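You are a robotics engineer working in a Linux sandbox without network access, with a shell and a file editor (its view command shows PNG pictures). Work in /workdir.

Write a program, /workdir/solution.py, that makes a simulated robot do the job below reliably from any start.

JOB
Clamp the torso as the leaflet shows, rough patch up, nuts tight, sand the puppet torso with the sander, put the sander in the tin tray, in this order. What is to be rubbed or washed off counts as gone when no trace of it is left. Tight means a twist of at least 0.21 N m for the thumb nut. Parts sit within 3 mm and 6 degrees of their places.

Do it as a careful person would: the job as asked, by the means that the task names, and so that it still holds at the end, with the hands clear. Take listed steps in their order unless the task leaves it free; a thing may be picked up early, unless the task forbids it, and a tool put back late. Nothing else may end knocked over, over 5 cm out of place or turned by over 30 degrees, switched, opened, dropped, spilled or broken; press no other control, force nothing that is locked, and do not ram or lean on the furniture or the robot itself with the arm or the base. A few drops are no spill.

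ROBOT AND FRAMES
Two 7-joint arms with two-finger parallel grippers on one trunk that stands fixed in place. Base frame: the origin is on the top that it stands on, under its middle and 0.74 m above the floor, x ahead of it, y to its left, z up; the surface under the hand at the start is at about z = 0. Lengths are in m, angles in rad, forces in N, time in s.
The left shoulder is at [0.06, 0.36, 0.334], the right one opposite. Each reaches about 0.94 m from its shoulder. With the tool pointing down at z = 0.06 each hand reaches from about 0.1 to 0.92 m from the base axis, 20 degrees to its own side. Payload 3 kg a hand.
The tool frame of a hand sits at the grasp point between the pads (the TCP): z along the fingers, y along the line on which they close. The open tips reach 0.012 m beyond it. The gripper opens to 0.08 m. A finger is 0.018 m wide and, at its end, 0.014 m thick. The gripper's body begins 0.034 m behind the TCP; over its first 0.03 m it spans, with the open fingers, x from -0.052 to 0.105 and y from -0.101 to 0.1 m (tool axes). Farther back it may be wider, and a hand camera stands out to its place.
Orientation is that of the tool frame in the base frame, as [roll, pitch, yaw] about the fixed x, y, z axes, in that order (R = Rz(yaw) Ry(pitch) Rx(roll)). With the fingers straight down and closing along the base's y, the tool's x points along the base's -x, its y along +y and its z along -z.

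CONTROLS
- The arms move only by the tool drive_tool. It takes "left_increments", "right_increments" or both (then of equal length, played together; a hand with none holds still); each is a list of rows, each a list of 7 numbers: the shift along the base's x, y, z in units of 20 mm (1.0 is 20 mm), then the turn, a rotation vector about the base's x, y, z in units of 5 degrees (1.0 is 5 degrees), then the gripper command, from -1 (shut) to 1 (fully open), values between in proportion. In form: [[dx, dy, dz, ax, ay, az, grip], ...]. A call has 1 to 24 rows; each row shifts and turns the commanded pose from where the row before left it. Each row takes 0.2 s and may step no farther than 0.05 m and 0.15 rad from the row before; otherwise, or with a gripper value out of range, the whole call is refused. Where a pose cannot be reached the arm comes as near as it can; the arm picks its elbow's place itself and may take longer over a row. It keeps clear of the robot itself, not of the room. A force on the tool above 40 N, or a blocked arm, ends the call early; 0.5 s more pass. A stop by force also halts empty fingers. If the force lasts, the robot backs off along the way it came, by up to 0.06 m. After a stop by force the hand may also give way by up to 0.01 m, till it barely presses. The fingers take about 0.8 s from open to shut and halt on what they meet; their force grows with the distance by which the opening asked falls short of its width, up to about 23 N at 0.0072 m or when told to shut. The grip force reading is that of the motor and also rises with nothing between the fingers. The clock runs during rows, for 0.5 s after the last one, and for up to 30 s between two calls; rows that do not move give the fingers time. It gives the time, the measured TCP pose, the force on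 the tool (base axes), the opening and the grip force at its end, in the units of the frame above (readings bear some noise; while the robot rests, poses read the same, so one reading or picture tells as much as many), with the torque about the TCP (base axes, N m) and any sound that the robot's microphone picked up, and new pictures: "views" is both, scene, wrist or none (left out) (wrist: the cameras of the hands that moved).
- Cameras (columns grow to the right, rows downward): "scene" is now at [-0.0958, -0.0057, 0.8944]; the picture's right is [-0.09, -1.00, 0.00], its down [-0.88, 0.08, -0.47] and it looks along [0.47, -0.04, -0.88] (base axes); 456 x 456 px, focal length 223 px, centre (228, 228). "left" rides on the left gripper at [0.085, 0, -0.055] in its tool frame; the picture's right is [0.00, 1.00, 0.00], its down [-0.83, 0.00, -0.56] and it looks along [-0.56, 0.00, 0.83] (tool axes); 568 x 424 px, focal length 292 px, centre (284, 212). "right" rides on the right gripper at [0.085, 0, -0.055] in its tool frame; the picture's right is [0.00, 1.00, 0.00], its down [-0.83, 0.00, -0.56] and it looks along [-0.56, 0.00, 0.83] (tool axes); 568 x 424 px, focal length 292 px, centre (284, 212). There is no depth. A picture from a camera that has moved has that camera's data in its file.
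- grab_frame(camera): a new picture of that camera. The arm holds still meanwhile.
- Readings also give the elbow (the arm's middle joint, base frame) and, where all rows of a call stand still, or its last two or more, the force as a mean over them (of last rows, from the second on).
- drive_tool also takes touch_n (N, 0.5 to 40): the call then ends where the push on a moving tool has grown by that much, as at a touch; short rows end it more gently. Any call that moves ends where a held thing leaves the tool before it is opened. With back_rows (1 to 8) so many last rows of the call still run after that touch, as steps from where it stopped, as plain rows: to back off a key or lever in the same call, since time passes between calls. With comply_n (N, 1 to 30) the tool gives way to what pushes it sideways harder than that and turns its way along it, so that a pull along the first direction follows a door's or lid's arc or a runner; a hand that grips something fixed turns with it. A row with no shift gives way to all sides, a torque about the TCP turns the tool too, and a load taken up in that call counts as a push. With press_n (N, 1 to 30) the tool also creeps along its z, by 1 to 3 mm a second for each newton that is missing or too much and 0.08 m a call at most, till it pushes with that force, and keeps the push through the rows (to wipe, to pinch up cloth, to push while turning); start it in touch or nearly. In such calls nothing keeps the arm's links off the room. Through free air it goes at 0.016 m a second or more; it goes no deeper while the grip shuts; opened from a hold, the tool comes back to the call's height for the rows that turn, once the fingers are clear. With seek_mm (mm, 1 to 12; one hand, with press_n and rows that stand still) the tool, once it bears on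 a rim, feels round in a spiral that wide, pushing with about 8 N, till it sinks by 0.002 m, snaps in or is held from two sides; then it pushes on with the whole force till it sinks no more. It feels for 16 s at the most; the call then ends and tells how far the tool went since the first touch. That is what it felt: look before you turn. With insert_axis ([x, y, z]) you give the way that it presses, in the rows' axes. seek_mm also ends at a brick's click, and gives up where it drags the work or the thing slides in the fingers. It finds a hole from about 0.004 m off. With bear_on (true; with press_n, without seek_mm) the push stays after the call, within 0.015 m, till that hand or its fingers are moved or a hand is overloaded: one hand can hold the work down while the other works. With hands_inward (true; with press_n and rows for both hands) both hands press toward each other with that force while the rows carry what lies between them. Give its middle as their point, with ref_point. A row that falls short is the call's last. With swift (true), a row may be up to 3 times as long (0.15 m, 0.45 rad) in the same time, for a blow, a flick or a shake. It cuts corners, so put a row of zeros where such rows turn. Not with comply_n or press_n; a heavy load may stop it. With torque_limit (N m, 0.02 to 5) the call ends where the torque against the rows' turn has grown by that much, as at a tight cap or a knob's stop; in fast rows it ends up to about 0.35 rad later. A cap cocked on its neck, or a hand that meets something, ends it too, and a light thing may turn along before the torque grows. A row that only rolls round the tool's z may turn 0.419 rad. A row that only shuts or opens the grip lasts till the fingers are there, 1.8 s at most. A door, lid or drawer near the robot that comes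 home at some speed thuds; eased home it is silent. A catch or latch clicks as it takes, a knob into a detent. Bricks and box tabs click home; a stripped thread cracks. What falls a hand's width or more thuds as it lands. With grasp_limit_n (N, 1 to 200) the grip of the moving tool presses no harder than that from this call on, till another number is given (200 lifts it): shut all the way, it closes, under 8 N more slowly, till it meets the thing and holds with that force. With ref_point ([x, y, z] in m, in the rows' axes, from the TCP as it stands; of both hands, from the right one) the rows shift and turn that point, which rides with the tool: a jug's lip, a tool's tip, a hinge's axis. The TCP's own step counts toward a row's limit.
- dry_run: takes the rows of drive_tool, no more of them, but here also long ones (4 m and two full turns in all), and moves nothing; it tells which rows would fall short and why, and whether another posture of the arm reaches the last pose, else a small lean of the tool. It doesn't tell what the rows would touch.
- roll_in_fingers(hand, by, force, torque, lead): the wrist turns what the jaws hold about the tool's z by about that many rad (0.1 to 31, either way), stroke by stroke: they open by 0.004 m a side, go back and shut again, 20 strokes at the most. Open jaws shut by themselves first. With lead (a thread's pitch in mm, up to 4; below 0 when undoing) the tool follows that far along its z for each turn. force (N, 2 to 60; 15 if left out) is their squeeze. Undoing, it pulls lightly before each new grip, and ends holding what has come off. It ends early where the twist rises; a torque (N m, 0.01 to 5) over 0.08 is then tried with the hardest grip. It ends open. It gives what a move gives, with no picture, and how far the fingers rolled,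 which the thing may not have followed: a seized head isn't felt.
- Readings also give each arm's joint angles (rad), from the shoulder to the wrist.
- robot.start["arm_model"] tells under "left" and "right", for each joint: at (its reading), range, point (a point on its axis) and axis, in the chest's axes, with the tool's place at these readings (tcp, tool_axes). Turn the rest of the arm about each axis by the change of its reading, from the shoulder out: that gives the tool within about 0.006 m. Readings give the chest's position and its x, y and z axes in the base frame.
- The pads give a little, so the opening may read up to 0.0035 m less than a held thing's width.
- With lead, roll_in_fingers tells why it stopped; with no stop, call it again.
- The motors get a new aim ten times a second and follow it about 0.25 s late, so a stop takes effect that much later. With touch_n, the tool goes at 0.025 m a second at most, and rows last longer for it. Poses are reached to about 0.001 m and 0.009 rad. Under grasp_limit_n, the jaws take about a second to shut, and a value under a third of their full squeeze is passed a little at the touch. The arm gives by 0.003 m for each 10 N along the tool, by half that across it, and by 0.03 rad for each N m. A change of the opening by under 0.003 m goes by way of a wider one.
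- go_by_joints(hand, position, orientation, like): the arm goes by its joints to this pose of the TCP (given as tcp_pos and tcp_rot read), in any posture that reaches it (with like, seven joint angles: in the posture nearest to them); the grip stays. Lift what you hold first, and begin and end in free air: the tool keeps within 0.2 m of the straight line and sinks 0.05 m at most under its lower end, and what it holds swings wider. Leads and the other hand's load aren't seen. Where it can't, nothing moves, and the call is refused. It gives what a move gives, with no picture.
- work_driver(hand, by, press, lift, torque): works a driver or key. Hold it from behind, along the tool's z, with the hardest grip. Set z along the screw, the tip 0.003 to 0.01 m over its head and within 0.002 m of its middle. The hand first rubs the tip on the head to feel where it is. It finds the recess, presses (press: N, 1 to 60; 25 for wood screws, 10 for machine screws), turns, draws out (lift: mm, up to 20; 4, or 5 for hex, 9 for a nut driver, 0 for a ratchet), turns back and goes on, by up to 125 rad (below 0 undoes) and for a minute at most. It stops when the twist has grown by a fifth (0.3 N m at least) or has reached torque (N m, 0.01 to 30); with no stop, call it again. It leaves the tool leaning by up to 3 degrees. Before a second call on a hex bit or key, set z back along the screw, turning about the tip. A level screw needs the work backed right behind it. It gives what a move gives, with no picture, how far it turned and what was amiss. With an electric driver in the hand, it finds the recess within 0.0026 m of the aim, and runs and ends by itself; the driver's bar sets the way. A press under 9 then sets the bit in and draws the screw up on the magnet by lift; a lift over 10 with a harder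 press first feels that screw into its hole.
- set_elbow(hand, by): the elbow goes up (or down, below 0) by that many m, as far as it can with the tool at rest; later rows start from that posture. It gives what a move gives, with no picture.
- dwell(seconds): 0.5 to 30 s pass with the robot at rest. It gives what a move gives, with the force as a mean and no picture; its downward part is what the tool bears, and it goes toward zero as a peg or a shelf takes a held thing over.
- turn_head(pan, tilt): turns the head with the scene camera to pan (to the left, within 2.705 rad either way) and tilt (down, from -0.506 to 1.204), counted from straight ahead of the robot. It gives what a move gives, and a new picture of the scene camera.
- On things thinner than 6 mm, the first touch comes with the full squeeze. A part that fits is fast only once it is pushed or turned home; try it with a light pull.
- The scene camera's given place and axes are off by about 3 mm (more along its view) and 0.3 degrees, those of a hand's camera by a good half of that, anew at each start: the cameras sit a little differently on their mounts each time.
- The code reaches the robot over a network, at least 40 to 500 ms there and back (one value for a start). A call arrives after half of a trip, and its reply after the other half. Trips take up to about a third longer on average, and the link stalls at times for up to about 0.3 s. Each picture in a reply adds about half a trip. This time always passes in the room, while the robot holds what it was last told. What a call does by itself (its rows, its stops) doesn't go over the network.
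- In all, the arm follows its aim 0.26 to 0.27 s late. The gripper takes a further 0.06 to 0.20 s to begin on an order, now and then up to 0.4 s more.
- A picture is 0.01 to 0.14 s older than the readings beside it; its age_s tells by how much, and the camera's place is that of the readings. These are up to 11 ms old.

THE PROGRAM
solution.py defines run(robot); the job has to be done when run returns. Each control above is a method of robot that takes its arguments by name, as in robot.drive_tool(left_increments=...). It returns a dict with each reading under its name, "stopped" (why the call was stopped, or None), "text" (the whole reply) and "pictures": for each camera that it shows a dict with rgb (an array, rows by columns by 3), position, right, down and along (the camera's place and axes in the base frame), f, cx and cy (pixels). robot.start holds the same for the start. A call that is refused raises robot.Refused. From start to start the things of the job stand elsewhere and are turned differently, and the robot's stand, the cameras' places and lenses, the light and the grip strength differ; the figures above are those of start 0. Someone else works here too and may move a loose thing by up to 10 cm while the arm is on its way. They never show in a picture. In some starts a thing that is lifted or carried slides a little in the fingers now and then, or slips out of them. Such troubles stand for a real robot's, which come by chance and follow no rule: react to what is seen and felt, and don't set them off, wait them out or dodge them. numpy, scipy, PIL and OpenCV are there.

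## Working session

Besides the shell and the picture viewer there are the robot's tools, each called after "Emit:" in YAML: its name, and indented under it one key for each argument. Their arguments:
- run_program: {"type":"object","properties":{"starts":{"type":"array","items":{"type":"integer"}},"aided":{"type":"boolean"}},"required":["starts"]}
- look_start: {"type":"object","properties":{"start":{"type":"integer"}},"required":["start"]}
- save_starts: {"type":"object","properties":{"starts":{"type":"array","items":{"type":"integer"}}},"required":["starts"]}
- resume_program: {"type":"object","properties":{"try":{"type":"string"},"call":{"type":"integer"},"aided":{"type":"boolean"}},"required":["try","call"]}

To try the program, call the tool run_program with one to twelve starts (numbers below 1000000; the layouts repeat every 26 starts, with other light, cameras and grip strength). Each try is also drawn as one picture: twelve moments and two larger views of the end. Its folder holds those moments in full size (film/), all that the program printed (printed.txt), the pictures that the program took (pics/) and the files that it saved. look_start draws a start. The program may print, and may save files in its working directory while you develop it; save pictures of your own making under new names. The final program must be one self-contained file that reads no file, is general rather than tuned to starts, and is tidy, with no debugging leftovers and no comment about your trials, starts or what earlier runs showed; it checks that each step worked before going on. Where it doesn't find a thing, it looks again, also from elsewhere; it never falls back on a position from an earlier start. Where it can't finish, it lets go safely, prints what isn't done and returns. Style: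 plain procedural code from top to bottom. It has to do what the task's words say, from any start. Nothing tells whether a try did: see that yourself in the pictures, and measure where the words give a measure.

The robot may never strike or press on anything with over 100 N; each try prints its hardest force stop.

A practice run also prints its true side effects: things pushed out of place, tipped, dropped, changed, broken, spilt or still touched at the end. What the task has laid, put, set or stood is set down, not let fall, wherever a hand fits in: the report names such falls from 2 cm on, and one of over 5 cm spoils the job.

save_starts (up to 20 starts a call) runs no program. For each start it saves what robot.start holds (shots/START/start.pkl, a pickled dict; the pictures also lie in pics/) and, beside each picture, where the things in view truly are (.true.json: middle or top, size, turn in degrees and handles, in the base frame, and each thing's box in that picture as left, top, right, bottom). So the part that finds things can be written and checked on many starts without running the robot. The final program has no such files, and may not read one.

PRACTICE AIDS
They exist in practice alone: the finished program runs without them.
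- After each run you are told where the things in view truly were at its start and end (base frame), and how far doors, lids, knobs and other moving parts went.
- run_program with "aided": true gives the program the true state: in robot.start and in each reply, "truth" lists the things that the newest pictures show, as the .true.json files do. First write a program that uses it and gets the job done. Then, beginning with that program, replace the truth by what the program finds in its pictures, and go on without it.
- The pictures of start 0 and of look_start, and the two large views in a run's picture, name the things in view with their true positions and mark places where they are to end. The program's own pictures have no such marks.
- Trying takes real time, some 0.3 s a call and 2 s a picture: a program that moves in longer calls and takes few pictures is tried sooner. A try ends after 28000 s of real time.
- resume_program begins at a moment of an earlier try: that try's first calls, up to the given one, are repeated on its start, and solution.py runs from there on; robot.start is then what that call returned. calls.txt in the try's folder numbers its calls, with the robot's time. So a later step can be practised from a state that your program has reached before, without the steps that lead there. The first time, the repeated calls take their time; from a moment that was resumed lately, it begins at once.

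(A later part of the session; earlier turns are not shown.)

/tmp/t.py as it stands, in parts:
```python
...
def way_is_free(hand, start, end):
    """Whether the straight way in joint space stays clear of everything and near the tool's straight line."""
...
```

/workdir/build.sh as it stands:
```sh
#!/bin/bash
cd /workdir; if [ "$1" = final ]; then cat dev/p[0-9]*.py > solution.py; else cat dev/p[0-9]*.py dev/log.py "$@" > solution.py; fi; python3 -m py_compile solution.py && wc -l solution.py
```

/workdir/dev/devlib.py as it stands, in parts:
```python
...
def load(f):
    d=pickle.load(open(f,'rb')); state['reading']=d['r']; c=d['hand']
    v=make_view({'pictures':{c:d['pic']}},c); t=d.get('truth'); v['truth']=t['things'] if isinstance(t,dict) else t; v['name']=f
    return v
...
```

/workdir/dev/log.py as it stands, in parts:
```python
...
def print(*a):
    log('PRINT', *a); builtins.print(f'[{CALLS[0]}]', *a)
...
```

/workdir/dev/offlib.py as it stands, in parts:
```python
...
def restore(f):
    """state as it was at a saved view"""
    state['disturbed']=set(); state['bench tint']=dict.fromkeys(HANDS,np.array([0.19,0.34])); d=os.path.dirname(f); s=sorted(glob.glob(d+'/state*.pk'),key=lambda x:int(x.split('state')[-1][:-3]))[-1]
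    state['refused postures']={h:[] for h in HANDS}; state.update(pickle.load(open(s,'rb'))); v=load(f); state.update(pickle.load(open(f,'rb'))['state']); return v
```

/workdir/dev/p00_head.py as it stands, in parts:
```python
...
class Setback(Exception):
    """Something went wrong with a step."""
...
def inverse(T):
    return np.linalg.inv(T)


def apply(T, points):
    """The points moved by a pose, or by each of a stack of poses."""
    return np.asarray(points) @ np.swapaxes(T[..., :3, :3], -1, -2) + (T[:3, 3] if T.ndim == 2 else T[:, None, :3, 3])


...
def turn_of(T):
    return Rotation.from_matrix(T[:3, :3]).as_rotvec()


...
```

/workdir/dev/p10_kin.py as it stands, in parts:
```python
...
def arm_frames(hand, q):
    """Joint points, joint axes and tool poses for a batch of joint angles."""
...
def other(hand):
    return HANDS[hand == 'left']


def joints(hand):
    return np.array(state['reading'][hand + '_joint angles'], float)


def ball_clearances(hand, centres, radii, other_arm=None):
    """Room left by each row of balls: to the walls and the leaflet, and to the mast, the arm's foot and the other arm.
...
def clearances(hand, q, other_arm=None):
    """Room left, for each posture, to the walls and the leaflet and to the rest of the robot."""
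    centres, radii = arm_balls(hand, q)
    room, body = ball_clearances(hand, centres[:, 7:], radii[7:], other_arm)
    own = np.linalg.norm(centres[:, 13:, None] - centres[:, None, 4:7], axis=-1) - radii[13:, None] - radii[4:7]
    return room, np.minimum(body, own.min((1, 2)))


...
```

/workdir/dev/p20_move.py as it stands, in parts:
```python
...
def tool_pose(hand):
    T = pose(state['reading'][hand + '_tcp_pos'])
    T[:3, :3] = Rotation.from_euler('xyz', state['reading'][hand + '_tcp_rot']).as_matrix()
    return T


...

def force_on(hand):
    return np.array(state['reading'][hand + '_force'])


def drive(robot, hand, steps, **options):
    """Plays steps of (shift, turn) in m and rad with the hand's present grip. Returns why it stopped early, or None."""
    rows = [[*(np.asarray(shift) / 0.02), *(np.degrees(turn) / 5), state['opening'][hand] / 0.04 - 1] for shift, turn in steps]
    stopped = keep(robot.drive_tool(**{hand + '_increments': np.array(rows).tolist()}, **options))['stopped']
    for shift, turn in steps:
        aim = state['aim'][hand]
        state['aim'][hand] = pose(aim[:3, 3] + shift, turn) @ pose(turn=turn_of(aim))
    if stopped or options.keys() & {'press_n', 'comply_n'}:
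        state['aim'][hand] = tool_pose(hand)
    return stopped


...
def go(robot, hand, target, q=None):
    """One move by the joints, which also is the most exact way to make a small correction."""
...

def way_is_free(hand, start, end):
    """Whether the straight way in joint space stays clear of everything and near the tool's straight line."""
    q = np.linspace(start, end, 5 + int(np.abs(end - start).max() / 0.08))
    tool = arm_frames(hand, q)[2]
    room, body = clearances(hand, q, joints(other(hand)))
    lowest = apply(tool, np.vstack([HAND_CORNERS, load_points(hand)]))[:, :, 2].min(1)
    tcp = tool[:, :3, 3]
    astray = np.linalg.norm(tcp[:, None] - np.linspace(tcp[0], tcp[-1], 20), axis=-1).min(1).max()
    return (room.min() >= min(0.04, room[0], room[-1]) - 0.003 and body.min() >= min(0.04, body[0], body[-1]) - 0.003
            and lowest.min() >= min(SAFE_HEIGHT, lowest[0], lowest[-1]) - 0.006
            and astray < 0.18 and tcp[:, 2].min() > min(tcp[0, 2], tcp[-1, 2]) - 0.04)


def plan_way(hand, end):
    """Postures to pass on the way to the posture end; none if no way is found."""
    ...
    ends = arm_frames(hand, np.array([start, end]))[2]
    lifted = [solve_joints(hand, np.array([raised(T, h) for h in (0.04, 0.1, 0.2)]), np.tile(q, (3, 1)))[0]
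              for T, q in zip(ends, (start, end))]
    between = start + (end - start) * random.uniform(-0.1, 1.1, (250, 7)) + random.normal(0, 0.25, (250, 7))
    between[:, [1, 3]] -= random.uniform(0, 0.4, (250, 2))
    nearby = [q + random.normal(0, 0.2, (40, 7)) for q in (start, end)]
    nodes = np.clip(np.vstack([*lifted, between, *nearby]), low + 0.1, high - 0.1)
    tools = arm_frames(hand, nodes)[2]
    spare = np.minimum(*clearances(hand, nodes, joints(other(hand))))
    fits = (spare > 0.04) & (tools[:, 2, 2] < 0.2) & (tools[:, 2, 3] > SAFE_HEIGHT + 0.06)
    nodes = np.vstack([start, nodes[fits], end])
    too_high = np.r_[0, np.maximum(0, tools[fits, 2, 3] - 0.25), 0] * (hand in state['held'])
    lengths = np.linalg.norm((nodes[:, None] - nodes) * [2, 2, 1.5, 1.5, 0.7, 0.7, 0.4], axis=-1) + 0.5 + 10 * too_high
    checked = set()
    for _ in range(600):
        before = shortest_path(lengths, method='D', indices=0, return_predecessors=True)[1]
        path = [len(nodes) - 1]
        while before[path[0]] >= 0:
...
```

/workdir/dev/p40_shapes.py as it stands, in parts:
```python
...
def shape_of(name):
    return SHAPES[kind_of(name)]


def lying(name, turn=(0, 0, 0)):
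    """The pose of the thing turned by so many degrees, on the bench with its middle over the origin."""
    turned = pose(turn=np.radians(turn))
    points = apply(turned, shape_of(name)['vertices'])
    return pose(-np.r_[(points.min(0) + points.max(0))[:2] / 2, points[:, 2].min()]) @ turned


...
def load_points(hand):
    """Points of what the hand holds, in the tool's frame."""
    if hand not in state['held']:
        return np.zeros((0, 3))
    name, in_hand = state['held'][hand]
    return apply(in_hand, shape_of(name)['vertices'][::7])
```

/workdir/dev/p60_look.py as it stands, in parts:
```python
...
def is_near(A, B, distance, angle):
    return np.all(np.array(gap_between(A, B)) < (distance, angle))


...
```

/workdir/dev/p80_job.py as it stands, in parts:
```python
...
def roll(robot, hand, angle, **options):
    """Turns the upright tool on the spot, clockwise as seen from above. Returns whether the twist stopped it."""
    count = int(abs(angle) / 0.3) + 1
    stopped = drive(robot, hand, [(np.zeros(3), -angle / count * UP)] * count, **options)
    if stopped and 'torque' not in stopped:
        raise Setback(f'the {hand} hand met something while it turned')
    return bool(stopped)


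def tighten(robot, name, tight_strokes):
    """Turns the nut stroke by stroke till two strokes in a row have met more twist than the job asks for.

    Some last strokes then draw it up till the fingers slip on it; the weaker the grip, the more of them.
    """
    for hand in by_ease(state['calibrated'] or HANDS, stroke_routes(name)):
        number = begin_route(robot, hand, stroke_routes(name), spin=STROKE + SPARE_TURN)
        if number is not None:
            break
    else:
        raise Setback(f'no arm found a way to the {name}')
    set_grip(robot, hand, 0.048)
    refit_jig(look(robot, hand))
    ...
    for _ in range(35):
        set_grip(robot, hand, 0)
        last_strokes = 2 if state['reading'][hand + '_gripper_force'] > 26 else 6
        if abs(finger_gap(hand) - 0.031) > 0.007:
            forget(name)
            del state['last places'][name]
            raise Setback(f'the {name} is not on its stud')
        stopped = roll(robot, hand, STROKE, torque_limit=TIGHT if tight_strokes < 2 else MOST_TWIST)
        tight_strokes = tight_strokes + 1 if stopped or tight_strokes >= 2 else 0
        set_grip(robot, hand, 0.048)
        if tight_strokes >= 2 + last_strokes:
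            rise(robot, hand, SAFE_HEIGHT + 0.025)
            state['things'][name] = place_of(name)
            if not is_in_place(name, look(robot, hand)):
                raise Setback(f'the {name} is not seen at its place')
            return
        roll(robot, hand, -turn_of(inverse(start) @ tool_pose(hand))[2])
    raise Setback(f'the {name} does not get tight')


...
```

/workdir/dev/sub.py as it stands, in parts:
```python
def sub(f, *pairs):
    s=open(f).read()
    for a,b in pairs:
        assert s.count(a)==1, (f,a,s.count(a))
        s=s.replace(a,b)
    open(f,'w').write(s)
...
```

Emit:
resume_program:
  try: "runs/066_start211"
  call: 479
  aided: true

```text
start 211: the program ran to its end; ended at 1137 s after 180 calls; force stops 50, the hardest at 54 N; side effects: none; picture: runs/069_start211/film.png
truly, at the start (base frame, m): waist cradle middle [0.183, 0.121, 0.017], turned 30.0 degrees; puppet torso middle [0.342, 0.308, 0.023], turned -79.0 degrees; clamp bar middle [0.108, -0.203, 0.013], turned -123.0 degrees; thumb nut middle [0.134, -0.124, 0.009], turned 1.0 degrees; sander middle [0.342, -0.258, 0.016], turned -27.0 degrees; jig tray top [0.31, -0.416, 0.004], turned -60.0 degrees; leaflet middle [0.554, -0.13, 0.133], turned -99.0 degrees; torso rest middle [0.435, 0.186, 0.014], turned -99.0 degrees; tin tray middle [0.31, -0.416, 0.009], turned -60.0 degrees
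truly, at the end (base frame, m): puppet torso middle [0.278, -0.059, 0.052], turned -99.0 degrees; sander middle [0.342, -0.258, 0.016], turned -27.0 degrees; jig tray top [0.31, -0.416, 0.004], turned -60.0 degrees; leaflet middle [0.557, -0.131, 0.133], turned -100.0 degrees; tin tray middle [0.31, -0.416, 0.009], turned -60.0 degrees
touch 1.0 [244.6  -4.8  95.2] [0.8, 0.1, 0.1] 0.12 [-15.0] stopped in row 2 (left hand): the force on the tool changed by as much
slow 1.2 [244.4  -4.9  95.1] [-1.2, 0.8, 0.2] -0.07 [-15.0] stopped in row 4 (left hand): the force on the tool passed its limit a
short 1.0 [244.6  -4.9  94.7] [-1.5, -0.6, 0.7] 0.14 [-15.0] stopped in row 2 (left hand): the force on the tool passed its limit a
plain 1.1 [244.4  -4.9  94.6] [-1.4, -1.4, -0.1] 0.07 [-15.0] stopped in row 3 (left hand): the force on the tool passed its limit a
touch 0.9 [244.7  -4.8  94.5] [-1.9, 0.3, -0.6] 0.05 [-15.0] stopped in row 2 (left hand): the force on the tool passed its limit a
slow 1.4 [244.2  -5.1  94.7] [-0.5, 0.9, 0.7] -0.02 [-15.0] stopped in row 5 (left hand): the force on the tool passed its limit a
short 0.9 [244.5  -5.1  95. ] [-0.8, -1.1, 0.8] 0.03 [-15.0] stopped in row 3 (left hand): the force on the tool passed its limit a
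plain 1.1 [244.2  -4.9  95.2] [-0.8, 0.9, 0.6] 0.01 [-15.0] stopped in row 3 (left hand): the force on the tool passed its limit a
touch 1.0 [244.3  -5.1  95.1] [-1.0, 0.2, 1.1] 0.06 [-15.0] stopped in row 3 (left hand): the force on the tool passed its limit a
slow 1.5 [244.4  -4.7  94.8] [-0.4, 0.1, 0.0] -0.07 [-15.0] stopped in row 4 (left hand): the force on the tool passed its limit a
short 1.0 [244.4  -4.9  94.9] [-0.1, -0.1, -0.3] 0.05 [-15.0] stopped in row 3 (left hand): the force on the tool passed its limit a
plain 1.0 [244.1  -5.1  95. ] [-0.5, 0.0, -0.1] 0.09 [-15.0] stopped in row 3 (left hand): the force on the tool passed its limit a
touch 1.0 [244.3  -4.6  94.8] [-0.6, -0.3, 0.5] 0.09 [-15.0] stopped in row 3 (left hand): the force on the tool passed its limit a
slow 1.4 [244.1  -4.8  94.6] [-0.4, 0.8, 1.1] 0.03 [-15.0] stopped in row 5 (left hand): the force on the tool passed its limit a
short 0.9 [244.4  -5.   94.9] [0.0, -0.8, 0.0] 0.0 [-15.0] stopped in row 2 (left hand): the force on the tool passed its limit a
plain 0.8 [244.5  -4.4  94.9] [-0.7, -0.1, -0.3] -0.05 [-15.0] stopped in row 2 (left hand): the force on the tool passed its limit a
touch 1.1 [244.2  -4.7  94.7] [-1.2, 0.2, 0.6] 0.05 [-15.0] stopped in row 3 (left hand): the force on the tool passed its limit a
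slow 1.4 [244.1  -5.1  95.6] [0.2, -0.6, 0.2] -0.01 [-15.0] stopped in row 4 (left hand): the force on the tool passed its limit a
short 1.0 [244.4  -4.7  95.1] [-0.1, -0.1, -0.4] 0.18 [-15.0] stopped in row 3 (left hand): the force on the tool passed its limit a
```

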